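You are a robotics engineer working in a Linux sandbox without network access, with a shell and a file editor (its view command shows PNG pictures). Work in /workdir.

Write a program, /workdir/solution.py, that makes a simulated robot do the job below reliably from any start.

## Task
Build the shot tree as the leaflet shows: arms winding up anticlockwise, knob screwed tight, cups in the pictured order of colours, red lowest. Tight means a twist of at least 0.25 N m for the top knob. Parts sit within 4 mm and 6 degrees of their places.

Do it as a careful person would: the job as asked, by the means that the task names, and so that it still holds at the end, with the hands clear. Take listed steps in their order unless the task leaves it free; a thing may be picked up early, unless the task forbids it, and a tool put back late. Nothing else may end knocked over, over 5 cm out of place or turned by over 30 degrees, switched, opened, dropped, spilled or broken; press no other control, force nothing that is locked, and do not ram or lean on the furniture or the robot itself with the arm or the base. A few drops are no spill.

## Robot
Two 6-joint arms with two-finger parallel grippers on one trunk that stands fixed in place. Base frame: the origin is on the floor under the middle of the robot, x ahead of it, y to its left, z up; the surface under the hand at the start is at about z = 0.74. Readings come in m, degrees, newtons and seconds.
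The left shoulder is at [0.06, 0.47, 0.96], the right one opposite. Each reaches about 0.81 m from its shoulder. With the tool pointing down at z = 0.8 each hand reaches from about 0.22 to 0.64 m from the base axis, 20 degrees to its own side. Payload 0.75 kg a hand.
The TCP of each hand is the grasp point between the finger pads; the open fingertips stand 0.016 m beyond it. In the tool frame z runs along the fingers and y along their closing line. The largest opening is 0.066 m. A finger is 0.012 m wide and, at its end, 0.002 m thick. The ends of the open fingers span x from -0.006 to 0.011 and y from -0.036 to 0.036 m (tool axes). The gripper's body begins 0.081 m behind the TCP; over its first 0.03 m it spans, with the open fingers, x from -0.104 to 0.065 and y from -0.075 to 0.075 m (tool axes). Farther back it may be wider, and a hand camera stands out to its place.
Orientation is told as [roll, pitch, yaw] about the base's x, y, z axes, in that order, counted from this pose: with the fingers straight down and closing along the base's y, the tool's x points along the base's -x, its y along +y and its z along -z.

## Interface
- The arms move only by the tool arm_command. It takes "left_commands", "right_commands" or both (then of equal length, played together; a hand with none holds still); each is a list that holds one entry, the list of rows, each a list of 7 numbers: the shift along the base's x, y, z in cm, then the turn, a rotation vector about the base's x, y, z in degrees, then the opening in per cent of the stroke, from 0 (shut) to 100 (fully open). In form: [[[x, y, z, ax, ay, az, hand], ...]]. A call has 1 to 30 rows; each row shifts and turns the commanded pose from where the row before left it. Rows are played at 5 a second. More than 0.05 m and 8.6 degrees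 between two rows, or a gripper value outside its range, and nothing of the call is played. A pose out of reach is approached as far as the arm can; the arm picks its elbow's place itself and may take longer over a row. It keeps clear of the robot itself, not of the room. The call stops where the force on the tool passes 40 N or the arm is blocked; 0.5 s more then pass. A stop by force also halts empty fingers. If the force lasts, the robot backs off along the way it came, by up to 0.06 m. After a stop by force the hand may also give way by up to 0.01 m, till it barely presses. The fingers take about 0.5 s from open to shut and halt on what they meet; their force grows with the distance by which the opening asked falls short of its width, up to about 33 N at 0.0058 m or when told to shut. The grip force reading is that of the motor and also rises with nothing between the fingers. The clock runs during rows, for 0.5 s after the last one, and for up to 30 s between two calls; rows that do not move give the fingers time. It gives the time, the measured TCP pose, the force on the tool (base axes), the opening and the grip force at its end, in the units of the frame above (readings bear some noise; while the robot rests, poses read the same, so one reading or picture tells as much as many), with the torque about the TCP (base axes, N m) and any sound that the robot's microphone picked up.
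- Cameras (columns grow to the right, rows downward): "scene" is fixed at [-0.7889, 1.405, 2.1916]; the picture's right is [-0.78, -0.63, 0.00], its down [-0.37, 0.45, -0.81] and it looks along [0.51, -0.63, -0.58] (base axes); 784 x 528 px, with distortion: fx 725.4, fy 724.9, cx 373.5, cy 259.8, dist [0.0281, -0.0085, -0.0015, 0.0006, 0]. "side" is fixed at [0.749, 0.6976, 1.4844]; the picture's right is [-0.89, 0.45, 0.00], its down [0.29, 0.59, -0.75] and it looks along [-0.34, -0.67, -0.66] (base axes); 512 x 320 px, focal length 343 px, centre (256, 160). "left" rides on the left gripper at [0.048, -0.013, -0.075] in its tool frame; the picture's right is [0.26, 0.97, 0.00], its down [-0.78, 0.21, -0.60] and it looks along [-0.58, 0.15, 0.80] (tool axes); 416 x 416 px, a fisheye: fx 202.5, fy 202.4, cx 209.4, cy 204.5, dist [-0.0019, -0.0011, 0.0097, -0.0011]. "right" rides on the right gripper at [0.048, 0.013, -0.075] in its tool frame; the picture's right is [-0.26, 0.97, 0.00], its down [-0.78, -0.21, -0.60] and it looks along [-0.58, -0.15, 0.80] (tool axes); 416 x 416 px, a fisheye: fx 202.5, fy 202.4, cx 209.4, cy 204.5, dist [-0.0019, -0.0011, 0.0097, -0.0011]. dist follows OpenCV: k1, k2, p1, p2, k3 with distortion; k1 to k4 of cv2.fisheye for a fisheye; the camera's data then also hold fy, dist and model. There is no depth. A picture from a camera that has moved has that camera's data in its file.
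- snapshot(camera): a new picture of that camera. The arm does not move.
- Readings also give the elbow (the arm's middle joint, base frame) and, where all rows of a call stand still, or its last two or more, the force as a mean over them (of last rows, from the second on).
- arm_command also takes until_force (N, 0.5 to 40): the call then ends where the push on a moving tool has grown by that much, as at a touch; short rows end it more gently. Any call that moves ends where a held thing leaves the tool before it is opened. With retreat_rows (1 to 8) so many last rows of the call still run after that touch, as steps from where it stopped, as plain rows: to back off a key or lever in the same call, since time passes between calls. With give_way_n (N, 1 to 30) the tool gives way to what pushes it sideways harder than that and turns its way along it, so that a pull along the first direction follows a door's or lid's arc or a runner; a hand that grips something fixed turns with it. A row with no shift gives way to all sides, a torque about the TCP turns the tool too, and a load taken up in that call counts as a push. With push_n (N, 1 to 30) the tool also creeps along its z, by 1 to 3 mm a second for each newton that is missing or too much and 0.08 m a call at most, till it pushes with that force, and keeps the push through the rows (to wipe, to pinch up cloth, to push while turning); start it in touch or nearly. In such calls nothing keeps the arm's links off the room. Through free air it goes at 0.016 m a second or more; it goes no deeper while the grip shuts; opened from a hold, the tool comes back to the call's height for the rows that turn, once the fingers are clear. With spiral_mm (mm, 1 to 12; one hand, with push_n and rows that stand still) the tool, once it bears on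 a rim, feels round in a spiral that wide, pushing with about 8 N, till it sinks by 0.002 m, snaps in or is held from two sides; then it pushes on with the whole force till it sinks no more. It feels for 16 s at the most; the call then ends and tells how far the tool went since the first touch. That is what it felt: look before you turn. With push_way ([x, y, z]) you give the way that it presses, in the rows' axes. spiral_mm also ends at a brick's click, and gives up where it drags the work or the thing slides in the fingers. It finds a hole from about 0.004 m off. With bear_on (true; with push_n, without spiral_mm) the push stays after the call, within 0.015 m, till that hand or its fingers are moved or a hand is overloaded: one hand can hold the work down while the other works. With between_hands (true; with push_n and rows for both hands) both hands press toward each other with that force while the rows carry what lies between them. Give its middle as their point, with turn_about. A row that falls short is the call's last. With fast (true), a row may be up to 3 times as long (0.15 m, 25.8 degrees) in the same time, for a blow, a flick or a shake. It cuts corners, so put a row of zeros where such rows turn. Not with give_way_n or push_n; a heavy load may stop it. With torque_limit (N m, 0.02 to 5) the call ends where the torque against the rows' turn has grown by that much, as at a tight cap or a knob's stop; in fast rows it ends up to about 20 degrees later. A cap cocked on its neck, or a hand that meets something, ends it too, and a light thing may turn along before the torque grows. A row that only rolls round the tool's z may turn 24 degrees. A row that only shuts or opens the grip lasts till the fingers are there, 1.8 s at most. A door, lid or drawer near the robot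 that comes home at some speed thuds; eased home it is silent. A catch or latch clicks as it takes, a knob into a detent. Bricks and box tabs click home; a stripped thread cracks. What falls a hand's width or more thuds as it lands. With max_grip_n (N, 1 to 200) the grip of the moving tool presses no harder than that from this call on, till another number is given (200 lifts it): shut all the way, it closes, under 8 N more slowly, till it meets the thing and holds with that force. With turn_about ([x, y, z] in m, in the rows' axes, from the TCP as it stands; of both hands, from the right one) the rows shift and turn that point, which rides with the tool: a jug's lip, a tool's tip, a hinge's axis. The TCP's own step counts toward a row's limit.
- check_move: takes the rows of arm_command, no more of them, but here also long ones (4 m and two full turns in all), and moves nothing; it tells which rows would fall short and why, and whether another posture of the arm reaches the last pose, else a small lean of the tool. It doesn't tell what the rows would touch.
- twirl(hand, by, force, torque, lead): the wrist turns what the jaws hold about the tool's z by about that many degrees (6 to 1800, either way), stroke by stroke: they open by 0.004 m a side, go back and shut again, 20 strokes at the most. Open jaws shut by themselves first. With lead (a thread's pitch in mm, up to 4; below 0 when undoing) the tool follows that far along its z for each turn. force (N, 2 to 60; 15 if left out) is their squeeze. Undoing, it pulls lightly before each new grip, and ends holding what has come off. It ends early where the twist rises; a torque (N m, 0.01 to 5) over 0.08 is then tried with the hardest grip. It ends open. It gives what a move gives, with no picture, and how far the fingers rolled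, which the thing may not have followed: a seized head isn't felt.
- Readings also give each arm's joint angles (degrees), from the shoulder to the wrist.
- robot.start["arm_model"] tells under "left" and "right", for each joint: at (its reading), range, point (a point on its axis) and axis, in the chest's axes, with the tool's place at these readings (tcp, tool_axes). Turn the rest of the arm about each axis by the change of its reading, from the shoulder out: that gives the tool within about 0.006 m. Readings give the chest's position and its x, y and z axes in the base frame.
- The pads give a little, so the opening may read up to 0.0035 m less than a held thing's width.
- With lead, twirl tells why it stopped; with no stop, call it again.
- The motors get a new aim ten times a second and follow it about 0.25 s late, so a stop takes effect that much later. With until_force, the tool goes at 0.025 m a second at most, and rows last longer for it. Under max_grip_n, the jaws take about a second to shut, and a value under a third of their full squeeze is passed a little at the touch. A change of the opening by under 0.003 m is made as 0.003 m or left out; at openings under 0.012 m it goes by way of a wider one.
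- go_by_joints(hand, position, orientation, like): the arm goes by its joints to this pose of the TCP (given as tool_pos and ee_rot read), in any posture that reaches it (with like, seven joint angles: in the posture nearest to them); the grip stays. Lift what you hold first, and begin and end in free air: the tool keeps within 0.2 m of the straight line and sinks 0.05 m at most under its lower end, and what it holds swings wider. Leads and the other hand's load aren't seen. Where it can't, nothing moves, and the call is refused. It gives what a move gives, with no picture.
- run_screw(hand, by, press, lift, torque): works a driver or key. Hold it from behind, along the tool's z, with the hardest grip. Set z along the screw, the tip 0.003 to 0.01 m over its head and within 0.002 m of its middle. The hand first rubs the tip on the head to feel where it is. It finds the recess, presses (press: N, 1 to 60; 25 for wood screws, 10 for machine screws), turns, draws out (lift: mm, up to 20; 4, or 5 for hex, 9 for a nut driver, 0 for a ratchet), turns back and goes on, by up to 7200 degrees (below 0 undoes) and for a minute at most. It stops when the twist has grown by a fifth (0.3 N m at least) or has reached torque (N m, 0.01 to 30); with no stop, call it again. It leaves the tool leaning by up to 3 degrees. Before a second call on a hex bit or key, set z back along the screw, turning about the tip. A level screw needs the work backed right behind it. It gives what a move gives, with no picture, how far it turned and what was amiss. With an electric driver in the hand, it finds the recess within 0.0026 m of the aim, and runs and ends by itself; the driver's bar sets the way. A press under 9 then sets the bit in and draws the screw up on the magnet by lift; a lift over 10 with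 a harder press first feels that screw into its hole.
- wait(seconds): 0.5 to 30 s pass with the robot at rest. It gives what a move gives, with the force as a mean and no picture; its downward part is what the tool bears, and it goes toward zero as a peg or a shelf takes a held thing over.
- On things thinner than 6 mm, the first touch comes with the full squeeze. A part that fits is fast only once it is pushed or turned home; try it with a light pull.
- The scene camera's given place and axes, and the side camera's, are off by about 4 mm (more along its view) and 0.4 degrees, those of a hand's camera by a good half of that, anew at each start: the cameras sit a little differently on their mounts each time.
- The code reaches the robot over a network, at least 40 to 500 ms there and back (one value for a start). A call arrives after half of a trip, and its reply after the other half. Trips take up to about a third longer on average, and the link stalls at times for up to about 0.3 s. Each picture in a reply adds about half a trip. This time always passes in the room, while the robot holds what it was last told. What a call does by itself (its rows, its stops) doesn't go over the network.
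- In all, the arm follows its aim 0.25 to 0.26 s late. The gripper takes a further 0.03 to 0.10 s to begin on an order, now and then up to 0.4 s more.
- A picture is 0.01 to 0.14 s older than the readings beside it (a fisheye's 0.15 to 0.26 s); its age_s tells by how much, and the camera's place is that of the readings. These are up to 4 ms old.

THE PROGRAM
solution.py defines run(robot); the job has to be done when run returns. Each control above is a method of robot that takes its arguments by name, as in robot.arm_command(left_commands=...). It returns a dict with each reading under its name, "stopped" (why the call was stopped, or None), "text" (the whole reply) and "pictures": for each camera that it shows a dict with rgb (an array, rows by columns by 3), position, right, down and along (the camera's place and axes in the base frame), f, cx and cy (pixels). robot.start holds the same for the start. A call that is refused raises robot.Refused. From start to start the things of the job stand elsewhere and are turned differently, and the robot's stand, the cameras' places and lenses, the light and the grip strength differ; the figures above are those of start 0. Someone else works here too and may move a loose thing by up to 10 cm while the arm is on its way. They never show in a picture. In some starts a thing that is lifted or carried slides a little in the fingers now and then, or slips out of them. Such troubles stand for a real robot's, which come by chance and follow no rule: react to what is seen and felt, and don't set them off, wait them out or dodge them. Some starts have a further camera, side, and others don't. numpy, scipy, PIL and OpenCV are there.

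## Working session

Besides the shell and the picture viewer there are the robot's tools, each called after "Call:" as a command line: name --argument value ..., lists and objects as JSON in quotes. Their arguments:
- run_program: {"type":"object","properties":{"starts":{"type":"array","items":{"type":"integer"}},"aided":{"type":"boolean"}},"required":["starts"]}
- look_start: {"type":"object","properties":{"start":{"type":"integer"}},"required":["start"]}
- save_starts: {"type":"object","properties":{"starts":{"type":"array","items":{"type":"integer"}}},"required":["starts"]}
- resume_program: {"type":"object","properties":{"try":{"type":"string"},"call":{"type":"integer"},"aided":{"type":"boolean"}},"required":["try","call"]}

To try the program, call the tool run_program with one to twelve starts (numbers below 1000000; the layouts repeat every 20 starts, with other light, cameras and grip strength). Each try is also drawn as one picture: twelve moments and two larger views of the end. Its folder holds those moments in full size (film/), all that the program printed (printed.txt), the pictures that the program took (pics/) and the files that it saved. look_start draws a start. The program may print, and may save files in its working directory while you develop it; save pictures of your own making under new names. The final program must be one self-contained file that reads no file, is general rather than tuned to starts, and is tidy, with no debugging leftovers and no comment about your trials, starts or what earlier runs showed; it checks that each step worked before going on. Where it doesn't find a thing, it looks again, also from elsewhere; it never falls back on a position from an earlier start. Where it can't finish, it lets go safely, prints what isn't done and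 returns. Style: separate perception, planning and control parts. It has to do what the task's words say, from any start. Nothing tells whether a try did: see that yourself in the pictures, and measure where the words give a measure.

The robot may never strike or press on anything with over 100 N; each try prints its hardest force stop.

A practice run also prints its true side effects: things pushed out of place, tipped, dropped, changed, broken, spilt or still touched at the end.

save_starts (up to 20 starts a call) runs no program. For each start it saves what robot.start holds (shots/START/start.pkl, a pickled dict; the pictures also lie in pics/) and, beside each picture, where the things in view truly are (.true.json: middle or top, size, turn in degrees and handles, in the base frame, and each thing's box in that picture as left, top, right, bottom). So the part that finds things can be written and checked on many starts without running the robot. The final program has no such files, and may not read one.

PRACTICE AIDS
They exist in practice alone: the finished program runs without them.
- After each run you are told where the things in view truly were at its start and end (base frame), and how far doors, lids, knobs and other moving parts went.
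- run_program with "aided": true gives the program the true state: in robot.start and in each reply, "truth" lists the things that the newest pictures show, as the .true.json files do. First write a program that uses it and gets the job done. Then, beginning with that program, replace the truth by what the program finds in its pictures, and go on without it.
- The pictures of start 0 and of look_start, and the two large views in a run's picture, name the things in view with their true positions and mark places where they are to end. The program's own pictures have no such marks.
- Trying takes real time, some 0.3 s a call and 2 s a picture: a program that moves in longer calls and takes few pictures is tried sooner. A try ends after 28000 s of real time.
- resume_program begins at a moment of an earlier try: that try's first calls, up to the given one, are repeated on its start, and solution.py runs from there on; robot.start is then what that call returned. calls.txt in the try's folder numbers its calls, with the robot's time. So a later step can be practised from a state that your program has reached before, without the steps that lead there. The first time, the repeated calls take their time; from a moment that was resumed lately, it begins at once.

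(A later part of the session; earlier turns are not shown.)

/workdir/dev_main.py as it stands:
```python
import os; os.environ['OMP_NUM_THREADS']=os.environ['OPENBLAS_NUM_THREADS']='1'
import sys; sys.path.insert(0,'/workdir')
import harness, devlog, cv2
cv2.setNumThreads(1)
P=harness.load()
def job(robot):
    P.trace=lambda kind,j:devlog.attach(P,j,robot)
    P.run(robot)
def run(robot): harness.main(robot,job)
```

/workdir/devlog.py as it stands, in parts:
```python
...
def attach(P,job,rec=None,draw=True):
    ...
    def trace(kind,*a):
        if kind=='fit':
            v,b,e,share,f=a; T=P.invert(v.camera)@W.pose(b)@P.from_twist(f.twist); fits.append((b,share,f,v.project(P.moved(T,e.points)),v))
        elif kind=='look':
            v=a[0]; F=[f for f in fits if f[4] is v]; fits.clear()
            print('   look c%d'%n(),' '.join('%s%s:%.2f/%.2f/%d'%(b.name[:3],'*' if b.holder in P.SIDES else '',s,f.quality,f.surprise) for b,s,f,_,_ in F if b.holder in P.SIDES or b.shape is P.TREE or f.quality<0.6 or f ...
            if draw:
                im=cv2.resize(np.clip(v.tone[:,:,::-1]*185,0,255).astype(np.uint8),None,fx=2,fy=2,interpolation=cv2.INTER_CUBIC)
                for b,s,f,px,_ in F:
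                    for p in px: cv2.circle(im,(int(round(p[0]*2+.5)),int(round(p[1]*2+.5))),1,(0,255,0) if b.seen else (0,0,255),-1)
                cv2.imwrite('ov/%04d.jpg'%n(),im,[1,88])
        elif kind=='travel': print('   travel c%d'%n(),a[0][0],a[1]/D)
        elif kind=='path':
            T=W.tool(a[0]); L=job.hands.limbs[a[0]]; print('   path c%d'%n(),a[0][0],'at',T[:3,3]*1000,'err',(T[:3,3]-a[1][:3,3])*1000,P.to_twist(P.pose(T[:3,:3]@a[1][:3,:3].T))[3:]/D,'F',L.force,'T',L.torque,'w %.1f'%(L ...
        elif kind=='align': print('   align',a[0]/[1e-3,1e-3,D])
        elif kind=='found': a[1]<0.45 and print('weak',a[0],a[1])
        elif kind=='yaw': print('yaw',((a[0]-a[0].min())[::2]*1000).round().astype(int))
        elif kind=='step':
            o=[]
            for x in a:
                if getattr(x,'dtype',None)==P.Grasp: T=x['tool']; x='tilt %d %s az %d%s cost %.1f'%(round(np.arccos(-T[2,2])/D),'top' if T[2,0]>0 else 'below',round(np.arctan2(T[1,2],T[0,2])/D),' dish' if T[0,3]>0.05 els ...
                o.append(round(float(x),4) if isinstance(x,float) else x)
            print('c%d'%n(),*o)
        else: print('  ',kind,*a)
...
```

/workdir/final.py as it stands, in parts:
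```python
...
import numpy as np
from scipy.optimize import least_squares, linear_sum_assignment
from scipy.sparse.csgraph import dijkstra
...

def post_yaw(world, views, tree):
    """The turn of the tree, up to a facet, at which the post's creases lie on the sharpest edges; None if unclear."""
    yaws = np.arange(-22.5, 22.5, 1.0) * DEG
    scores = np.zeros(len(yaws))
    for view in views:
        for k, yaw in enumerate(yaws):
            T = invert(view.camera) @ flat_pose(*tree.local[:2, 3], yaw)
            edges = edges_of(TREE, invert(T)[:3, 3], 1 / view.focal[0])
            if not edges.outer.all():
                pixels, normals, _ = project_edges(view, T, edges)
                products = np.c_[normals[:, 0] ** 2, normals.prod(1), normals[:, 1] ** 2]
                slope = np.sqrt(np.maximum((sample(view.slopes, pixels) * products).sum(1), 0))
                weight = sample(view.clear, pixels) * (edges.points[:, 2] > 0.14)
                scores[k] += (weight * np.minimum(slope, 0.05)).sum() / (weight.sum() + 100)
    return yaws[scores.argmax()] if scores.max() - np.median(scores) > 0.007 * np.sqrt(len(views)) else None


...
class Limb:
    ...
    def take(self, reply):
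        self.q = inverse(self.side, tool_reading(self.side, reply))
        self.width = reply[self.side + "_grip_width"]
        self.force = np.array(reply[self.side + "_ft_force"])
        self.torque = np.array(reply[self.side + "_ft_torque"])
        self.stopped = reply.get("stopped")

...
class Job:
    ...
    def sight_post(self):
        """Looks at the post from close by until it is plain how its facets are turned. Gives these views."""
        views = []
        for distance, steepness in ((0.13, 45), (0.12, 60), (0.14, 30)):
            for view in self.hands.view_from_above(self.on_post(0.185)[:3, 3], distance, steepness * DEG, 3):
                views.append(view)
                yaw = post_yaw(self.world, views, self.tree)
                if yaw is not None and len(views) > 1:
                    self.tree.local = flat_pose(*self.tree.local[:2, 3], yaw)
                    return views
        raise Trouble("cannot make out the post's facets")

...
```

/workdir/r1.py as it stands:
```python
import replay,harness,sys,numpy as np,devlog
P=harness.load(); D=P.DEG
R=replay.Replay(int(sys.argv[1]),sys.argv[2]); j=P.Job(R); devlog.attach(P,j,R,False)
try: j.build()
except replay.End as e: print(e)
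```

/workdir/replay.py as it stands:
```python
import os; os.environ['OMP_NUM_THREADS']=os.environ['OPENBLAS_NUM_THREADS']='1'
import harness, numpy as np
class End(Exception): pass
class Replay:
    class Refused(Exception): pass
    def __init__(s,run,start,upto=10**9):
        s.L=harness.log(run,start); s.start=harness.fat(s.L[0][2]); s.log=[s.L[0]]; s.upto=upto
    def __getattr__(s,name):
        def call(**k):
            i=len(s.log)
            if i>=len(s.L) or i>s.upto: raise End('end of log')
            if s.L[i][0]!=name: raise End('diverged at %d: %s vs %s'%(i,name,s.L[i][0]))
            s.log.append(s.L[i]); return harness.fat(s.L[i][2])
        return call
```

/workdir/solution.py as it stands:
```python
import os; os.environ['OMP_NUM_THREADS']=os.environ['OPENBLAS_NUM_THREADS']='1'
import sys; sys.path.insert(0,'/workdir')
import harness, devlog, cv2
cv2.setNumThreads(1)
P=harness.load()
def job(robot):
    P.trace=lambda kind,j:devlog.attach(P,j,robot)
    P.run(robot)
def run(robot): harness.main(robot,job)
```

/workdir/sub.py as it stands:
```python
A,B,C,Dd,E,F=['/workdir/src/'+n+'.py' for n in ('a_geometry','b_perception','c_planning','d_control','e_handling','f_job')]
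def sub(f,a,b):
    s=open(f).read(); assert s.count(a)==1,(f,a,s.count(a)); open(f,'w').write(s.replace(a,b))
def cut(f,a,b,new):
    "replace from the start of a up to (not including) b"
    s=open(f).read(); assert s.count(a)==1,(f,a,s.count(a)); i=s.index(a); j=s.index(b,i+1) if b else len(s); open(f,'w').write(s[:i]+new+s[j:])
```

```bash
cd /workdir; cat > p4.py <<'E'
from sub import *
sub(A,'import least_squares, linear_sum_assignment','import least_squares')
sub(B,'def post_yaw(world, views, tree):','def post_yaw(views, tree):')
sub(F,'post_yaw(self.world, views, self.tree)','post_yaw(views, self.tree)')
sub(Dd,'''        self.force = np.array(reply[self.side + "_ft_force"])
''','''        trace("force", self, np.array(reply[self.side + "_ft_force"]))
''')
sub('devlog.py',"""        if kind=='fit':""","""        if kind=='force': a[0].force=a[1]
        elif kind=='fit':""")
sub('dev_main.py',"P.trace=lambda kind,j:devlog.attach(P,j,robot)","P.trace=lambda kind,*a:kind=='job' and devlog.attach(P,a[0],robot)")
sub(B,'''"""The turn of the tree, up to a facet, at which the post's creases lie on the sharpest edges; None if unclear."""''','''"""The tree's turn, up to a facet, at which the post's creases lie on the sharpest edges; None if unclear."""''')
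E
python3 p4.py; python3 build.py | grep -v "top$"; for n in $(python3 -c "
print(*[i for i,l in enumerate(open('/workdir/final.py'),1) if len(l)>121])"); do sed -n ${n}p final.py; done; ls v ov pics | head -40; python3 -c "
import cv2,numpy as np
a=cv2.imread('/workdir/shots/15/pics/000_scene.png')[60:260,290:470]; b=cv2.imread('/workdir/shots/10/pics/000_scene.png')[0:200,220:400]
cv2.imwrite('/workdir/v/a.png',cv2.resize(np.hstack([a,b]),None,fx=4,fy=4,interpolation=cv2.INTER_CUBIC))"; ls runs | head -12
```

```text
once only: []
lines 1986 long: [871, 1482, 1618, 1855]
    turned = [flat_pose(0, 0, yaw) @ flat_pose(*-centre[:2]) @ rest for yaw in np.arange(1 if is_round else 60) * 6 * DEG]
        if shift > 0.003 and np.isinf(self.planner.room(side, [body]).rate(aim()[None], self.limbs[side].width, lift)[0]):
# Heights of a part's bottom: where it meets the top, where it is pushed to and where it counts as on; the turn meanwhile.
            self.world.pose(knob)[None], KNOB_LIFT, clockwise(arc)), False) for arc in DEG * np.array([40, 60, 80, 100])}
ov:

pics:

v:
a.png
b.png
c.png
d.png
002_start0
003_start0
003_start5
004_start0
005_start0
006_start0
007_start0
008_start0
009_start0
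010_start0
011_start0
012_start0
```

View /workdir/v/a.png

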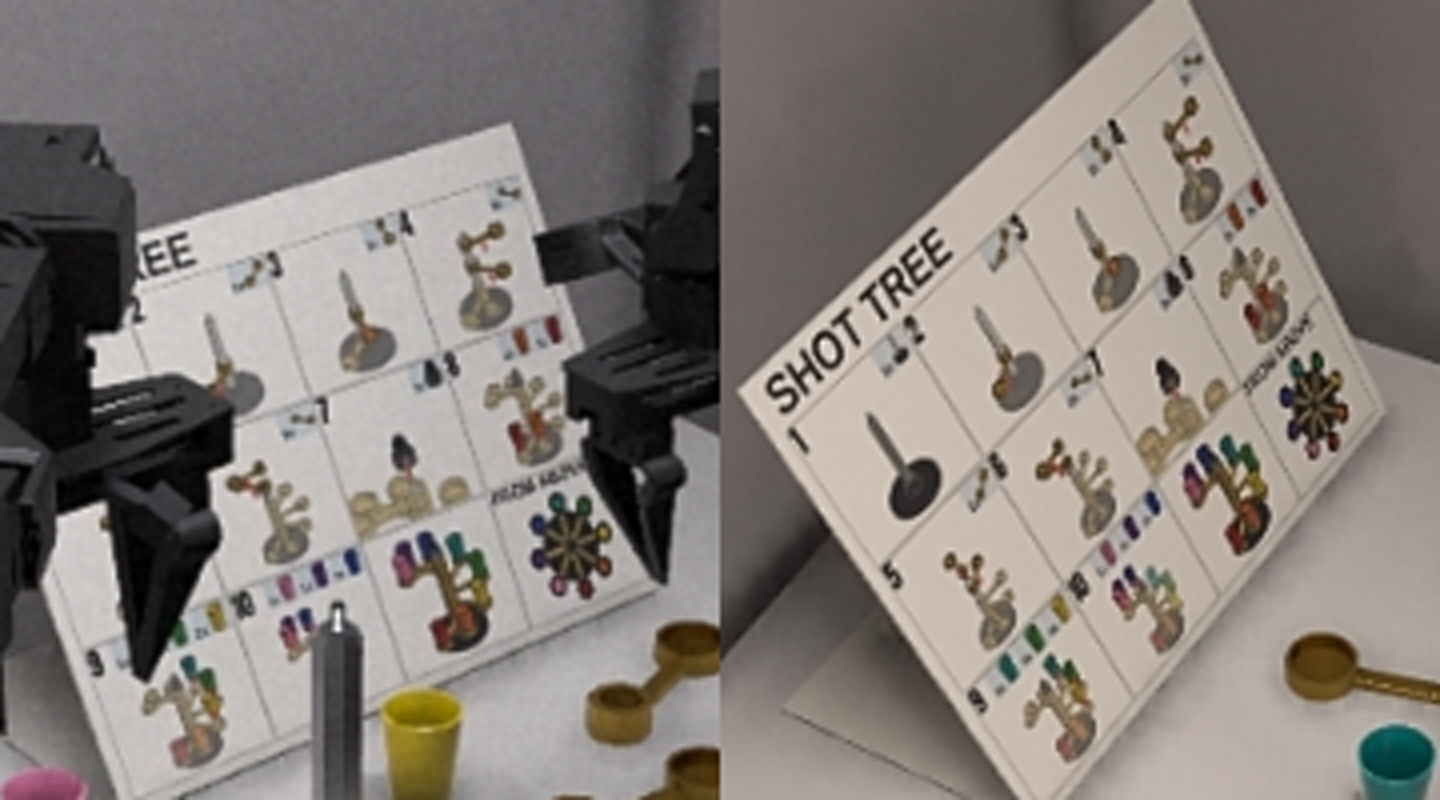

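```bash
cd /workdir; cp dev_main.py solution.py; timeout 300 python3 r1.py 27 109 2>&1 | tail -8 | cut -c1-200
```

```text
   rough 58 [0.65 1.92 3.35]
   travel c39 l [ 57.   -75.66  65.94  -2.75   9.33  12.3 ]
diverged at 40: snapshot vs arm_command
```

Call:
run_program --starts '[200,202,204,206,207,208,210,212,213,214,216,218]'

```text
start 200: the simulator could not run this start; take another

start 202: the program ran to its end; ended at 1702 s after 785 calls; force stops 0; side effects: none; picture: runs/029_start202/film.png
truly, at the start (base frame, m): tree arm middle [0.324, 0.214, 0.75], turned 90.0 degrees; red shot cup middle [0.546, -0.305, 0.768], turned -178.0 degrees; tree arm middle [0.284, -0.173, 0.75], turned -92.0 degrees; orange shot cup middle [0.378, 0.448, 0.768], turned -2.0 degrees; tree arm middle [0.404, 0.248, 0.75], turned 86.0 degrees; yellow shot cup middle [0.477, -0.422, 0.768], turned 109.0 degrees; tree arm middle [0.424, -0.211, 0.75], turned -56.0 degrees; green shot cup middle [0.33, 0.379, 0.768], turned -73.0 degrees; tree arm middle [0.502, 0.181, 0.75], turned 91.0 degrees; teal shot cup middle [0.634, -0.236, 0.768], turned -47.0 degrees; tree arm middle [0.639, 0.039, 0.75], turned -164.0 degrees; blue shot cup middle [0.495, 0.456, 0.768], turned -133.0 degrees; tree arm middle [0.749, 0.325, 0.75], turned -23.0 degrees; purple shot cup middle [0.373, -0.448, 0.768], turned 105.0 degrees; tree arm middle [0.674, 0.178, 0.75], turned 29.0 degrees; pink shot cup middle [0.576, 0.288, 0.768], turned -122.0 degrees
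truly, at the end (base frame, m): tree arm middle [0.429, -0.047, 0.847], turned -135.0 degrees; red shot cup middle [0.467, 0.086, 0.806], turned 107.0 degrees; tree arm middle [0.414, -0.01, 0.826], turned 179.0 degrees; orange shot cup middle [0.398, 0.059, 0.827], turned 178.0 degrees; tree arm middle [0.517, -0.012, 0.91], turned -1.0 degrees; yellow shot cup middle [0.367, -0.01, 0.848], turned 34.0 degrees; tree arm middle [0.429, 0.026, 0.805], turned 135.0 degrees; green shot cup middle [0.397, -0.079, 0.869], turned -162.0 degrees; tree arm middle [0.466, 0.041, 0.784], turned 89.0 degrees; teal shot cup middle [0.465, -0.108, 0.89], turned -47.0 degrees; tree arm middle [0.503, 0.025, 0.931], turned 43.0 degrees; blue shot cup middle [0.533, -0.082, 0.911], turned -150.0 degrees; tree arm middle [0.465, -0.062, 0.868], turned -91.0 degrees; purple shot cup middle [0.564, -0.014, 0.932], turned 46.0 degrees; tree arm middle [0.501, -0.048, 0.889], turned -46.0 degrees; pink shot cup middle [0.524, 0.064, 0.954], turned -155.0 degrees
Setback: cannot get the fingers round the arm
Setback: no way to take the pink cup to its place
Setback: no way to take the pink cup to its place
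Setback: no way to take the pink cup to its place
Setback: no way to take the pink cup to its place
Setback: no way to take the pink cup to its place
Setback: no way to take the pink cup to its place
Setback: no way to take the pink cup to its place
Not done: pink cup in its dish
calls 786 real 3363 cpu 193

start 204: the program ran to its end; ended at 1357 s after 600 calls; force stops 0; side effects: none; picture: runs/029_start204/film.png
truly, at the start (base frame, m): tree arm middle [0.278, 0.239, 0.75], turned -96.0 degrees; red shot cup middle [0.297, -0.514, 0.768], turned -164.0 degrees; tree arm middle [0.265, -0.369, 0.75], turned -92.0 degrees; orange shot cup middle [0.595, 0.28, 0.768], turned 106.0 degrees; tree arm middle [0.265, -0.032, 0.75], turned 125.0 degrees; yellow shot cup middle [0.596, -0.437, 0.768], turned 35.0 degrees; tree arm middle [0.335, -0.242, 0.75], turned -88.0 degrees; green shot cup middle [0.377, 0.272, 0.768], turned 137.0 degrees; tree arm middle [0.382, 0.122, 0.75], turned -106.0 degrees; teal shot cup middle [0.557, -0.326, 0.768], turned -97.0 degrees; tree arm middle [0.453, -0.35, 0.75], turned -123.0 degrees; blue shot cup middle [0.677, 0.13, 0.768], turned -40.0 degrees; tree arm middle [0.498, 0.118, 0.75], turned -97.0 degrees; purple shot cup middle [0.572, -0.525, 0.768], turned 39.0 degrees; tree arm middle [0.404, -0.539, 0.75], turned -96.0 degrees; pink shot cup middle [0.346, 0.379, 0.768], turned 132.0 degrees
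truly, at the end (base frame, m): tree arm middle [0.453, -0.026, 0.931], turned 43.0 degrees; red shot cup middle [0.417, 0.037, 0.806], turned 121.0 degrees; tree arm middle [0.378, -0.097, 0.847], turned -136.0 degrees; orange shot cup middle [0.348, 0.009, 0.827], turned -16.0 degrees; tree arm middle [0.467, -0.063, 0.91], turned -2.0 degrees; yellow shot cup middle [0.318, -0.059, 0.848], turned -72.0 degrees; tree arm middle [0.38, -0.024, 0.805], turned 134.0 degrees; green shot cup middle [0.345, -0.13, 0.869], turned 60.0 degrees; tree arm middle [0.417, -0.01, 0.784], turned 89.0 degrees; teal shot cup middle [0.413, -0.158, 0.89], turned -143.0 degrees; tree arm middle [0.451, -0.099, 0.889], turned -47.0 degrees; blue shot cup middle [0.482, -0.133, 0.911], turned -71.0 degrees; tree arm middle [0.364, -0.06, 0.826], turned 179.0 degrees; purple shot cup middle [0.514, -0.064, 0.932], turned 53.0 degrees; tree arm middle [0.414, -0.113, 0.868], turned -92.0 degrees; pink shot cup middle [0.487, 0.006, 0.953], turned 39.0 degrees
Setback: the arm is not where it was
The shot tree is built.
calls 601 real 3008 cpu 186

start 206: the program ran to its end; ended at 1337 s after 630 calls; force stops 0; side effects: none; picture: runs/029_start206/film.png
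truly, at the start (base frame, m): tree arm middle [0.365, 0.28, 0.75], turned -179.0 degrees; red shot cup middle [0.617, -0.356, 0.768], turned 123.0 degrees; tree arm middle [0.312, -0.252, 0.75], turned -67.0 degrees; orange shot cup middle [0.392, 0.383, 0.768], turned -112.0 degrees; tree arm middle [0.297, 0.035, 0.75], turned -132.0 degrees; yellow shot cup middle [0.491, -0.407, 0.768], turned 173.0 degrees; tree arm middle [0.414, -0.261, 0.75], turned 96.0 degrees; green shot cup middle [0.318, 0.388, 0.768], turned 67.0 degrees; tree arm middle [0.499, 0.168, 0.75], turned 78.0 degrees; teal shot cup middle [0.508, -0.215, 0.768], turned 9.0 degrees; tree arm middle [0.529, -0.285, 0.75], turned 0.0 degrees; blue shot cup middle [0.32, 0.169, 0.768], turned -136.0 degrees; tree arm middle [0.61, 0.14, 0.75], turned 76.0 degrees; purple shot cup middle [0.331, -0.383, 0.768], turned 116.0 degrees; tree arm middle [0.643, -0.106, 0.75], turned -111.0 degrees; pink shot cup middle [0.523, 0.373, 0.768], turned -130.0 degrees
truly, at the end (base frame, m): tree arm middle [0.465, -0.061, 0.826], turned -90.0 degrees; red shot cup middle [0.367, -0.01, 0.806], turned 78.0 degrees; tree arm middle [0.466, 0.041, 0.91], turned 89.0 degrees; orange shot cup middle [0.397, -0.079, 0.827], turned 114.0 degrees; tree arm middle [0.429, -0.046, 0.805], turned -135.0 degrees; yellow shot cup middle [0.466, -0.107, 0.848], turned 128.0 degrees; tree arm middle [0.517, -0.01, 0.868], turned 0.0 degrees; green shot cup middle [0.534, -0.08, 0.869], turned -159.0 degrees; tree arm middle [0.414, -0.01, 0.784], turned -180.0 degrees; teal shot cup middle [0.564, -0.01, 0.89], turned 9.0 degrees; tree arm middle [0.501, -0.047, 0.847], turned -46.0 degrees; blue shot cup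 middle [0.536, 0.058, 0.911], turned 147.0 degrees; tree arm middle [0.502, 0.026, 0.889], turned 44.0 degrees; purple shot cup middle [0.468, 0.089, 0.932], turned 54.0 degrees; tree arm middle [0.429, 0.027, 0.931], turned 134.0 degrees; pink shot cup middle [0.396, 0.06, 0.953], turned 66.0 degrees
The shot tree is built.
calls 631 real 3028 cpu 157

start 207: the program ran to its end; ended at 1381 s after 654 calls; force stops 1, the hardest at 40 N; side effects: none; picture: runs/029_start207/film.png
truly, at the start (base frame, m): tree arm middle [0.334, 0.055, 0.75], turned -87.0 degrees; red shot cup middle [0.474, -0.42, 0.768], turned -105.0 degrees; tree arm middle [0.315, -0.308, 0.75], turned -104.0 degrees; orange shot cup middle [0.638, 0.216, 0.768], turned -128.0 degrees; tree arm middle [0.507, 0.338, 0.75], turned 85.0 degrees; yellow shot cup middle [0.541, -0.515, 0.768], turned 73.0 degrees; tree arm middle [0.403, -0.301, 0.75], turned 89.0 degrees; green shot cup middle [0.683, 0.326, 0.768], turned -113.0 degrees; tree arm middle [0.481, 0.166, 0.75], turned 102.0 degrees; teal shot cup middle [0.306, -0.449, 0.768], turned -9.0 degrees; tree arm middle [0.676, -0.105, 0.75], turned 4.0 degrees; blue shot cup middle [0.642, 0.133, 0.768], turned 124.0 degrees; tree arm middle [0.546, 0.025, 0.75], turned 169.0 degrees; purple shot cup middle [0.387, -0.52, 0.768], turned -5.0 degrees; tree arm middle [0.51, -0.294, 0.75], turned -112.0 degrees; pink shot cup middle [0.383, 0.363, 0.768], turned -16.0 degrees
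truly, at the end (base frame, m): tree arm middle [0.431, -0.14, 0.826], turned -140.0 degrees; red shot cup middle [0.407, -0.031, 0.806], turned 160.0 degrees; tree arm middle [0.503, -0.147, 0.868], turned -50.0 degrees; orange shot cup middle [0.373, -0.099, 0.827], turned 152.0 degrees; tree arm middle [0.522, -0.112, 0.889], turned -6.0 degrees; yellow shot cup middle [0.397, -0.171, 0.848], turned 8.0 degrees; tree arm middle [0.419, -0.103, 0.805], turned 175.0 degrees; green shot cup middle [0.463, -0.205, 0.869], turned -103.0 degrees; tree arm middle [0.51, -0.075, 0.91], turned 39.0 degrees; teal shot cup middle [0.533, -0.182, 0.89], turned -59.0 degrees; tree arm middle [0.466, -0.158, 0.847], turned -95.0 degrees; blue shot cup middle [0.568, -0.117, 0.911], turned -107.0 degrees; tree arm middle [0.475, -0.056, 0.931], turned 84.0 degrees; purple shot cup middle [0.548, -0.046, 0.932], turned -176.0 degrees; tree arm middle [0.438, -0.068, 0.784], turned 130.0 degrees; pink shot cup middle [0.481, -0.011, 0.953], turned -98.0 degrees
The shot tree is built.
calls 655 real 3143 cpu 161

start 208: the program ran to its end; ended at 1561 s after 833 calls; force stops 0; side effects: none; picture: runs/029_start208/film.png
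truly, at the start (base frame, m): tree arm middle [0.495, 0.404, 0.75], turned 98.0 degrees; red shot cup middle [0.561, -0.229, 0.768], turned 177.0 degrees; tree arm middle [0.332, -0.419, 0.75], turned 3.0 degrees; orange shot cup middle [0.328, 0.339, 0.768], turned -80.0 degrees; tree arm middle [0.636, 0.416, 0.75], turned 103.0 degrees; yellow shot cup middle [0.327, -0.282, 0.768], turned 56.0 degrees; tree arm middle [0.512, -0.129, 0.75], turned 1.0 degrees; green shot cup middle [0.409, 0.264, 0.768], turned 58.0 degrees; tree arm middle [0.485, 0.192, 0.75], turned 87.0 degrees; teal shot cup middle [0.639, -0.299, 0.768], turned -25.0 degrees; tree arm middle [0.452, -0.213, 0.75], turned -22.0 degrees; blue shot cup middle [0.613, 0.242, 0.768], turned -132.0 degrees; tree arm middle [0.623, 0.101, 0.75], turned -65.0 degrees; purple shot cup middle [0.502, -0.372, 0.768], turned -4.0 degrees; tree arm middle [0.64, -0.18, 0.75], turned 78.0 degrees; pink shot cup middle [0.383, 0.125, 0.768], turned 174.0 degrees
truly, at the end (base frame, m): tree arm middle [0.516, -0.011, 0.868], turned -2.0 degrees; red shot cup middle [0.367, -0.008, 0.806], turned 102.0 degrees; tree arm middle [0.463, -0.061, 0.826], turned -91.0 degrees; orange shot cup middle [0.395, -0.078, 0.827], turned -155.0 degrees; tree arm middle [0.502, 0.025, 0.889], turned 42.0 degrees; yellow shot cup middle [0.463, -0.107, 0.848], turned -36.0 degrees; tree arm middle [0.43, 0.029, 0.931], turned 131.0 degrees; green shot cup middle [0.532, -0.08, 0.869], turned 71.0 degrees; tree arm middle [0.413, -0.009, 0.784], turned 179.0 degrees; teal shot cup middle [0.563, -0.011, 0.89], turned -10.0 degrees; tree arm middle [0.427, -0.045, 0.805], turned -136.0 degrees; blue shot cup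 middle [0.537, 0.057, 0.911], turned 136.0 degrees; tree arm middle [0.5, -0.047, 0.847], turned -47.0 degrees; purple shot cup middle [0.47, 0.09, 0.932], turned -22.0 degrees; tree arm middle [0.467, 0.042, 0.91], turned 87.0 degrees; pink shot cup middle [0.399, 0.064, 0.953], turned -170.0 degrees
Setback: no free way for the right arm
Setback: the pink cup does not go into its dish
Setback: the pink cup does not go into its dish
The shot tree is built.
calls 834 real 3375 cpu 171

start 210: the simulator could not run this start; take another

start 212: the simulator could not run this start; take another

start 213: the program ran to its end; ended at 1530 s after 642 calls; force stops 0; side effects: none; picture: runs/029_start213/film.png
truly, at the start (base frame, m): tree arm middle [0.332, 0.288, 0.75], turned 23.0 degrees; red shot cup middle [0.429, -0.375, 0.768], turned 9.0 degrees; tree arm middle [0.307, -0.153, 0.75], turned 66.0 degrees; orange shot cup middle [0.308, 0.407, 0.768], turned -117.0 degrees; tree arm middle [0.318, 0.035, 0.75], turned -78.0 degrees; yellow shot cup middle [0.56, -0.429, 0.768], turned 56.0 degrees; tree arm middle [0.417, -0.217, 0.75], turned -91.0 degrees; green shot cup middle [0.468, 0.37, 0.768], turned -164.0 degrees; tree arm middle [0.489, 0.219, 0.75], turned 91.0 degrees; teal shot cup middle [0.429, -0.499, 0.768], turned -28.0 degrees; tree arm middle [0.532, -0.248, 0.75], turned -114.0 degrees; blue shot cup middle [0.545, 0.406, 0.768], turned 86.0 degrees; tree arm middle [0.609, 0.268, 0.75], turned -44.0 degrees; purple shot cup middle [0.34, -0.33, 0.768], turned 157.0 degrees; tree arm middle [0.648, -0.031, 0.75], turned 50.0 degrees; pink shot cup middle [0.655, 0.14, 0.768], turned 44.0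 degrees
truly, at the end (base frame, m): tree arm middle [0.502, 0.026, 0.931], turned 44.0 degrees; red shot cup middle [0.467, 0.088, 0.806], turned -21.0 degrees; tree arm middle [0.413, -0.01, 0.826], turned 180.0 degrees; orange shot cup middle [0.397, 0.058, 0.827], turned 62.0 degrees; tree arm middle [0.466, 0.041, 0.784], turned 89.0 degrees; yellow shot cup middle [0.367, -0.008, 0.848], turned 25.0 degrees; tree arm middle [0.429, 0.026, 0.805], turned 134.0 degrees; green shot cup middle [0.396, -0.08, 0.869], turned 107.0 degrees; tree arm middle [0.428, -0.046, 0.847], turned -136.0 degrees; teal shot cup middle [0.464, -0.109, 0.89], turned -73.0 degrees; tree arm middle [0.464, -0.062, 0.868], turned -91.0 degrees; blue shot cup middle [0.533, -0.081, 0.911], turned 69.0 degrees; tree arm middle [0.501, -0.048, 0.889], turned -47.0 degrees; purple shot cup middle [0.563, -0.011, 0.932], turned 142.0 degrees; tree arm middle [0.516, -0.011, 0.91], turned -1.0 degrees; pink shot cup middle [0.535, 0.057, 0.953], turned 30.0 degrees
The shot tree is built.
calls 643 real 3177 cpu 161

start 214: the program ran to its end; ended at 1585 s after 804 calls; force stops 0; side effects: none; picture: runs/029_start214/film.png
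truly, at the start (base frame, m): tree arm middle [0.474, 0.28, 0.75], turned 90.0 degrees; red shot cup middle [0.306, -0.467, 0.768], turned 18.0 degrees; tree arm middle [0.285, -0.257, 0.75], turned -82.0 degrees; orange shot cup middle [0.559, 0.36, 0.768], turned 149.0 degrees; tree arm middle [0.335, 0.185, 0.75], turned 118.0 degrees; yellow shot cup middle [0.589, -0.357, 0.768], turned 52.0 degrees; tree arm middle [0.288, -0.093, 0.75], turned 126.0 degrees; green shot cup middle [0.337, 0.5, 0.768], turned -67.0 degrees; tree arm middle [0.611, 0.455, 0.75], turned -18.0 degrees; teal shot cup middle [0.384, -0.382, 0.768], turned -146.0 degrees; tree arm middle [0.535, -0.234, 0.75], turned 121.0 degrees; blue shot cup middle [0.457, 0.436, 0.768], turned 119.0 degrees; tree arm middle [0.637, 0.244, 0.75], turned -169.0 degrees; purple shot cup middle [0.414, -0.148, 0.768], turned 6.0 degrees; tree arm middle [0.632, 0.071, 0.75], turned -27.0 degrees; pink shot cup middle [0.311, 0.419, 0.768], turned -114.0 degrees
truly, at the end (base frame, m): tree arm middle [0.502, -0.049, 0.889], turned -47.0 degrees; red shot cup middle [0.47, 0.088, 0.806], turned 109.0 degrees; tree arm middle [0.43, -0.047, 0.847], turned -136.0 degrees; orange shot cup middle [0.398, 0.058, 0.827], turned -1.0 degrees; tree arm middle [0.431, 0.026, 0.805], turned 134.0 degrees; yellow shot cup middle [0.369, -0.011, 0.848], turned 51.0 degrees; tree arm middle [0.468, 0.04, 0.784], turned 89.0 degrees; green shot cup middle [0.397, -0.079, 0.869], turned 174.0 degrees; tree arm middle [0.518, -0.013, 0.91], turned -2.0 degrees; teal shot cup middle [0.466, -0.109, 0.89], turned 138.0 degrees; tree arm middle [0.415, -0.011, 0.826], turned 179.0 degrees; blue shot cup middle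 [0.534, -0.084, 0.911], turned 88.0 degrees; tree arm middle [0.504, 0.024, 0.931], turned 43.0 degrees; purple shot cup middle [0.565, -0.014, 0.932], turned -23.0 degrees; tree arm middle [0.466, -0.063, 0.868], turned -91.0 degrees; pink shot cup middle [0.538, 0.055, 0.953], turned 141.0 degrees
The shot tree is built.
calls 805 real 3424 cpu 171

start 216: the program ran to its end; ended at 1637 s after 813 calls; force stops 0; side effects: none; picture: runs/029_start216/film.png
truly, at the start (base frame, m): tree arm middle [0.291, 0.192, 0.75], turned -68.0 degrees; red shot cup middle [0.304, -0.469, 0.768], turned -131.0 degrees; tree arm middle [0.313, -0.24, 0.75], turned 77.0 degrees; orange shot cup middle [0.515, 0.326, 0.768], turned -41.0 degrees; tree arm middle [0.402, 0.096, 0.75], turned 87.0 degrees; yellow shot cup middle [0.629, -0.514, 0.768], turned 74.0 degrees; tree arm middle [0.407, -0.285, 0.75], turned -96.0 degrees; green shot cup middle [0.415, 0.36, 0.768], turned 50.0 degrees; tree arm middle [0.5, 0.126, 0.75], turned -120.0 degrees; teal shot cup middle [0.403, -0.471, 0.768], turned -154.0 degrees; tree arm middle [0.496, -0.319, 0.75], turned -86.0 degrees; blue shot cup middle [0.547, 0.009, 0.768], turned -5.0 degrees; tree arm middle [0.665, -0.136, 0.75], turned 23.0 degrees; purple shot cup middle [0.428, -0.59, 0.768], turned 28.0 degrees; tree arm middle [0.621, -0.272, 0.75], turned 77.0 degrees; pink shot cup middle [0.667, 0.345, 0.768], turned 115.0 degrees
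truly, at the end (base frame, m): tree arm middle [0.466, -0.058, 0.931], turned 90.0 degrees; red shot cup middle [0.397, -0.039, 0.806], turned 110.0 degrees; tree arm middle [0.429, -0.146, 0.826], turned -135.0 degrees; orange shot cup middle [0.367, -0.11, 0.827], turned -148.0 degrees; tree arm middle [0.517, -0.11, 0.889], turned -1.0 degrees; yellow shot cup middle [0.397, -0.178, 0.848], turned 45.0 degrees; tree arm middle [0.429, -0.073, 0.784], turned 134.0 degrees; green shot cup middle [0.465, -0.208, 0.869], turned 65.0 degrees; tree arm middle [0.502, -0.074, 0.91], turned 44.0 degrees; teal shot cup middle [0.535, -0.179, 0.89], turned -168.0 degrees; tree arm middle [0.414, -0.109, 0.805], turned 179.0 degrees; blue shot cup middle [0.565, -0.111, 0.911], turned -129.0 degrees; tree arm middle [0.465, -0.161, 0.847], turned -90.0 degrees; purple shot cup middle [0.535, -0.041, 0.932], turned -167.0 degrees; tree arm middle [0.502, -0.146, 0.868], turned -45.0 degrees; pink shot cup middle [0.467, -0.013, 0.953], turned 41.0 degrees
The shot tree is built.
calls 814 real 3442 cpu 168

start 218: the program ran to its end; ended at 1543 s after 675 calls; force stops 0; side effects: none; picture: runs/029_start218/film.png
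truly, at the start (base frame, m): tree arm middle [0.304, -0.043, 0.75], turned -51.0 degrees; red shot cup middle [0.512, -0.455, 0.768], turned -22.0 degrees; tree arm middle [0.29, -0.35, 0.75], turned 116.0 degrees; orange shot cup middle [0.489, 0.311, 0.768], turned 125.0 degrees; tree arm middle [0.336, 0.082, 0.75], turned 170.0 degrees; yellow shot cup middle [0.518, -0.551, 0.768], turned -2.0 degrees; tree arm middle [0.409, -0.344, 0.75], turned -86.0 degrees; green shot cup middle [0.395, 0.301, 0.768], turned -41.0 degrees; tree arm middle [0.653, 0.077, 0.75], turned -4.0 degrees; teal shot cup middle [0.406, -0.226, 0.768], turned -178.0 degrees; tree arm middle [0.492, -0.303, 0.75], turned -91.0 degrees; blue shot cup middle [0.377, 0.202, 0.768], turned -42.0 degrees; tree arm middle [0.595, 0.226, 0.75], turned -58.0 degrees; purple shot cup middle [0.292, -0.486, 0.768], turned -156.0 degrees; tree arm middle [0.586, -0.376, 0.75], turned 86.0 degrees; pink shot cup middle [0.466, 0.209, 0.768], turned 78.0 degrees
truly, at the end (base frame, m): tree arm middle [0.429, -0.073, 0.784], turned 134.0 degrees; red shot cup middle [0.397, -0.04, 0.806], turned -126.0 degrees; tree arm middle [0.516, -0.111, 0.889], turned -2.0 degrees; orange shot cup middle [0.367, -0.109, 0.827], turned 20.0 degrees; tree arm middle [0.502, -0.075, 0.91], turned 44.0 degrees; yellow shot cup middle [0.396, -0.178, 0.848], turned -137.0 degrees; tree arm middle [0.428, -0.146, 0.826], turned -135.0 degrees; green shot cup middle [0.466, -0.208, 0.869], turned -26.0 degrees; tree arm middle [0.501, -0.147, 0.868], turned -46.0 degrees; teal shot cup middle [0.535, -0.18, 0.89], turned 167.0 degrees; tree arm middle [0.413, -0.11, 0.805], turned 179.0 degrees; blue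 shot cup middle [0.564, -0.112, 0.911], turned 63.0 degrees; tree arm middle [0.466, -0.059, 0.931], turned 89.0 degrees; purple shot cup middle [0.535, -0.044, 0.932], turned 143.0 degrees; tree arm middle [0.465, -0.162, 0.847], turned -91.0 degrees; pink shot cup middle [0.466, -0.012, 0.953], turned 2.0 degrees
The shot tree is built.
calls 676 real 3226 cpu 160
```

```bash
cd /workdir; for s in 202 204 206 207 208 213 214 216 218; do echo "== $s"; grep -E "^c[0-9]+ (TROUBLE|twists|threaded|final)|^yaw" runs/029_start$s/out.txt | grep -v "threaded? 0 \[[^]]* 1[89][0-9]\.[0-9]* " | cut -c1-210; done
```

```text
== 202
yaw [ 0  0  1  2  2  2  2  2  3  6 10 11 12 11  8  4  2  2  2  2  2  1  0]
yaw [ 0  0  1  1  1  1  2  4 10 16 22 24 24 21 15  8  4  3  3  3  3  2  0]
c165 threaded? 1 [  0.04   0.07 193.76   0.59   0.02  -0.4 ]
c178 threaded? 2 [ -0.45   1.04 195.68   0.47  -0.04   0.33]
c191 threaded? 3 [  0.19   0.24 188.94   0.08   0.04   0.07]
c258 TROUBLE cannot get the fingers round the arm
c329 threaded? 1 [ -0.14  -0.1  190.71  -0.02   0.37   0.06]
c364 threaded? 0 [  0.47   0.13 210.6   -0.09  -0.38 -54.91]
c541 twists [0.08 0.18 0.18 0.29 0.3  0.3  0.34 0.31 0.21 0.21 0.19 0.1  0.4  0.41 0.37 0.21 0.24 0.17 0.13 0.44] 100.0 1.7353
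c557 twists [0.18 0.2  0.27 0.15 0.03 0.23 0.18 0.29 0.22 0.19 0.13 0.36] 71.0 1.7244
c784 TROUBLE no way to take the pink cup to its place
c784 TROUBLE no way to take the pink cup to its place
c784 TROUBLE no way to take the pink cup to its place
c784 TROUBLE no way to take the pink cup to its place
c784 TROUBLE no way to take the pink cup to its place
c784 TROUBLE no way to take the pink cup to its place
c784 TROUBLE no way to take the pink cup to its place
== 204
yaw [ 0  0  1  2  2  2  2  3  6 11 13 14 13 10  4  3  2  2  1  2  1  2  0]
yaw [ 0  0  2  4  4  4  4  4  8 16 21 24 22 16  8  4  2  1  1  1  1  2  0]
c45 TROUBLE the arm is not where it was
c117 threaded? 1 [  0.4    0.11 188.02   0.08   0.01  -0.04]
c272 threaded? 0 [ -0.35  -0.14 210.84   0.3   -0.05 -55.01]
c414 twists [0.15 0.2  0.23 0.14 0.03 0.39 0.3  0.36 0.43 0.38 0.42 0.54] 56.0 3.4503
c599 final [ 0.48  0.57  0.04  0.57 -0.25 -0.52 -0.4  -0.83] [1.93 0.78 0.05 0.49 1.14 0.59 0.31 0.8 ]
== 206
yaw [ 0  1  1  2  2  2  2  3  5 10 13 13 13 11  6  2  2  1  1  1  2  2  0]
yaw [ 0  1  2  3  3  4  4  4  6 14 22 23 21 18 12  6  3  1  1  1  2  2  0]
c116 threaded? 1 [ -0.32  -0.16 188.12   0.01   0.08   0.2 ]
c225 threaded? 1 [  0.14  -0.3  189.73  -0.13  -0.06  -0.05]
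c294 threaded? 0 [ -0.59   1.3  209.34  -0.15  -0.39 -55.23]
c438 twists [0.18 0.11 0.23 0.19 0.34 0.38 0.41 0.41 0.36 0.45 0.37 0.42] 56.0 2.3732
c629 final [ 1.31  0.51  0.85 -0.02  0.29 -0.7  -0.43  0.87] [0.61 0.64 0.79 0.27 0.65 0.77 0.67 0.29]
== 207
yaw [ 2  2  2  2  3  3  3  2  5 10 12 12 12 10  5  2  1  0  0  0  1  1  1]
yaw [ 1  1  2  4  6  4  5  7 15 22 24 25 24 19  9  4  2  1  0  0  0  0  0]
c291 threaded? 0 [ -0.14   0.59 212.07   0.09   0.26 -55.09]
c296 threaded? 1 [  0.31   0.83 210.54   0.16   0.09 -54.99]
c455 twists [ 0.25  0.23  0.17 -0.01  0.33  0.34  0.34  0.38  0.35  0.25  0.21  0.18  0.09  0.35  0.46  0.42] 73.0 0.3559
c653 final [ 0.33  0.05  0.13 -0.21 -0.52 -0.96 -0.9  -1.28] [1.34 0.67 1.3  1.02 0.94 0.36 1.4  1.02]
== 208
yaw [ 0  0  1  2  2  2  2  3  4  8 11 12 12 11  8  4  2  2  1  2  2  2  0]
yaw [ 0  2  2  4  3  4  3  3  6 11 18 19 19 17 13  8  5  3  1  3  4  1  0]
c68 threaded? 1 [  0.04   0.42 189.98   0.15   0.09   0.04]
c95 threaded? 1 [ -0.56  -0.02 195.61  -0.13   0.68  -0.13]
c102 threaded? 2 [ -0.01  -0.04 194.31  -0.07   0.6    0.21]
c107 threaded? 3 [  0.13  -0.15 191.32   0.22   0.22   0.04]
c253 TROUBLE no free way for the right arm
c311 threaded? 0 [ -0.5    0.77 209.37  -0.18  -0.42 -55.39]
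c432 twists [-0.02  0.    0.01  0.09  0.16  0.17  0.21  0.2   0.13  0.22  0.19  0.2   0.16  0.2   0.17] 105.0 1.3058
c450 twists [0.14 0.17 0.18 0.19 0.24 0.03 0.03 0.03 0.05 0.02 0.03 0.22 0.17 0.11] 102.0 0.9764
c473 twists [-0.11 -0.06  0.01 -0.01  0.13  0.11  0.14  0.1   0.16  0.18  0.12  0.17  0.12] 104.0 1.4425
c496 twists [0.08 0.23 0.05 0.24 0.21 0.21 0.15 0.17 0.21 0.03 0.19 0.22 0.18 0.22 0.15 0.14 0.2 ] 101.0 0.9041
c520 twists [-0.11  0.06  0.08 -0.01  0.22  0.16  0.19  0.22  0.22  0.23  0.18  0.18  0.18  0.22  0.14  0.27] 103.0 1.3166
c542 twists [0.03 0.05 0.17 0.23 0.2  0.2  0.06 0.24 0.31 0.29 0.31 0.34 0.45 0.48] 67.0 1.4643
c749 TROUBLE the pink cup does not go into its dish
c794 TROUBLE the pink cup does not go into its dish
c832 final [ 0.55  0.12  0.14 -0.78 -0.84 -1.65 -1.86 -2.42] [0.98 0.87 0.85 0.51 0.85 0.37 1.86 0.18]
== 213
yaw [ 0  0  0  2  2  2  2  2  3  7  9 10 10 10  7  3  2  1  2  2  1  1  0]
yaw [ 0  0  1  2  2  2  2  2  4 10 16 19 19 17 13  8  4  2  2  3  4  0  0]
c196 threaded? 1 [ -0.51   0.05 186.95   0.26   0.17  -0.1 ]
c269 threaded? 1 [ -0.37  -0.75 191.2   -0.57   0.21   0.09]
c297 threaded? 0 [  0.06   0.18 209.06   0.38  -0.63 -55.17]
c455 twists [0.14 0.13 0.52 0.35 0.38 0.34 0.31 0.22 0.16 0.17 0.43 0.49] 61.0 1.602
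c641 final [ 0.81  0.47  0.67  0.79  0.44 -0.17 -0.13 -0.2 ] [0.08 0.87 0.87 0.76 0.44 0.58 0.78 2.04]
== 214
yaw [ 0  0  2  2  2  1  2  2  3  6  9 11 11 11  9  6  3  2  2  2  2  1  0]
yaw [ 0  2  3  3  3  3  2  3  6 13 17 19 20 19 16 11  7  4  4  5  2  1  0]
c218 threaded? 1 [  0.26  -0.41 195.82  -0.48  -0.19  -0.01]
c223 threaded? 2 [ -0.14  -0.12 195.38  -0.39  -0.3    0.03]
c236 threaded? 3 [ -0.08   0.17 182.37   0.03   0.07  -0.12]
c311 threaded? 0 [ -0.72   0.83 209.25  -0.34  -0.66 -54.88]
c443 twists [0.05 0.3  0.19 0.28 0.28 0.2  0.28 0.3  0.2  0.29 0.27 0.25 0.29 0.17 0.23 0.21 0.32 0.29 0.2  0.15 0.16 0.12] 106.0 1.5658
c464 twists [0.02 0.09 0.26 0.16 0.12 0.22 0.07 0.21 0.2  0.27 0.28 0.19 0.28 0.2  0.08 0.14 0.17] 106.0 1.9671
c490 twists [-0.    0.13  0.21  0.29  0.15  0.2   0.16  0.21  0.23  0.25  0.21  0.22  0.19  0.27  0.24  0.24  0.32  0.27  0.21  0.14  0.24  0.22] 101.0 2.1493
c515 twists [-0.    0.14  0.14  0.2  -0.01  0.07  0.07  0.24  0.12  0.16  0.1   0.2   0.17  0.14  0.22] 105.0 1.5143
c538 twists [-0.03  0.09  0.2   0.27  0.13  0.03  0.18  0.18  0.21  0.17  0.26  0.24  0.19  0.09  0.02] 100.0 1.3039
c590 twists [-0.08  0.01  0.1   0.22  0.06  0.03  0.11  0.21  0.27  0.31  0.27  0.14  0.36  0.37  0.28  0.35  0.36] 91.0 1.157
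c803 final [-0.42 -0.29 -0.42 -0.63 -0.92 -1.07 -1.36 -1.9 ] [1.16 0.74 1.06 0.95 1.16 1.28 0.9  1.06]
== 216
yaw [ 1  3  3  3  3  3  2  1  3  7 11 12 12 11  8  4  1  0  0  0  1  1  2]
yaw [ 0  2  3  4  3  3  4  4 10 19 23 24 23 22 14  6  2  0  2  0  0  0  0]
c98 threaded? 1 [  0.52  -0.83 196.82  -0.72   0.08   0.15]
c109 threaded? 2 [  1.14   0.24 190.92  -0.12   0.12   0.17]
c309 threaded? 0 [ -0.96  -0.59 209.36   0.82  -0.36 -54.73]
c365 twists [0.02 0.06 0.07 0.04 0.03 0.02 0.09 0.09 0.06 0.13 0.14 0.15 0.1 ] 104.0 0.8455
c389 twists [0.11 0.09 0.07 0.08 0.11 0.11 0.12 0.16 0.11 0.11 0.1  0.22 0.13 0.11] 107.0 0.8382
c412 twists [0.02 0.05 0.06 0.06 0.08 0.16 0.07 0.11 0.14 0.07 0.17 0.16 0.08] 104.0 0.6912
c431 twists [-0.07 -0.05  0.04  0.14  0.14  0.1   0.08  0.09  0.13  0.08  0.16  0.08  0.11] 104.0 1.6564
c452 twists [0.08 0.06 0.06 0.06 0.1  0.1  0.15 0.08 0.09 0.08 0.12 0.14 0.12] 104.0 0.7175
c471 twists [0.02 0.12 0.07 0.08 0.12 0.16 0.11 0.1  0.12 0.11 0.16 0.16 0.16] 104.0 0.7665
c488 twists [-0.06 -0.02  0.1   0.07  0.11  0.13  0.11  0.12  0.03  0.1   0.09  0.11  0.1 ] 104.0 0.9396
c510 twists [ 0.04  0.06  0.08  0.19  0.1   0.13  0.11 -0.02  0.09  0.25  0.1   0.07  0.05  0.15] 107.0 0.6803
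c581 twists [0.42 0.38 0.3  0.23 0.1  0.19 0.51 0.45] 39.0 3.7578
c812 final [ 0.06 -0.12  0.19 -0.02 -0.01 -0.52 -0.27 -0.28] [1.14 0.46 1.26 0.32 0.68 1.08 0.54 0.31]
== 218
yaw [ 1  1  1  2  2  2  2  2  3  6 10 11 12 11  9  5  2  0  0  0  0  1  1]
yaw [ 0  1  2  4  5  3  5  5 10 18 23 24 24 23 16  7  3  1  2  1  1  0  0]
c165 threaded? 1 [  0.86  -0.16 192.34   0.27   0.02   0.05]
c176 threaded? 2 [ -0.38   0.29 191.96   0.01  -0.1   -0.04]
c209 threaded? 1 [ -0.12  -0.52 188.12  -0.21   0.21  -0.12]
c300 threaded? 0 [ -0.23   0.21 208.88  -0.16  -0.46 -54.8 ]
c455 twists [-0.05  0.24  0.3   0.15  0.2   0.16  0.12  0.13  0.35  0.3   0.28  0.16  0.15  0.19  0.32  0.33  0.23  0.22  0.2 ] 102.0 1.2579
c477 twists [0.17 0.12 0.07 0.5  0.2  0.23 0.14 0.04 0.37 0.39 0.25 0.3  0.2  0.23 0.18 0.22 0.29 0.38] 94.0 0.6814
c674 final [ 1.2   0.84  0.96  0.89  0.48 -0.07  0.2   0.2 ] [0.81 0.75 1.32 0.46 0.56 0.71 1.79 0.99]
```

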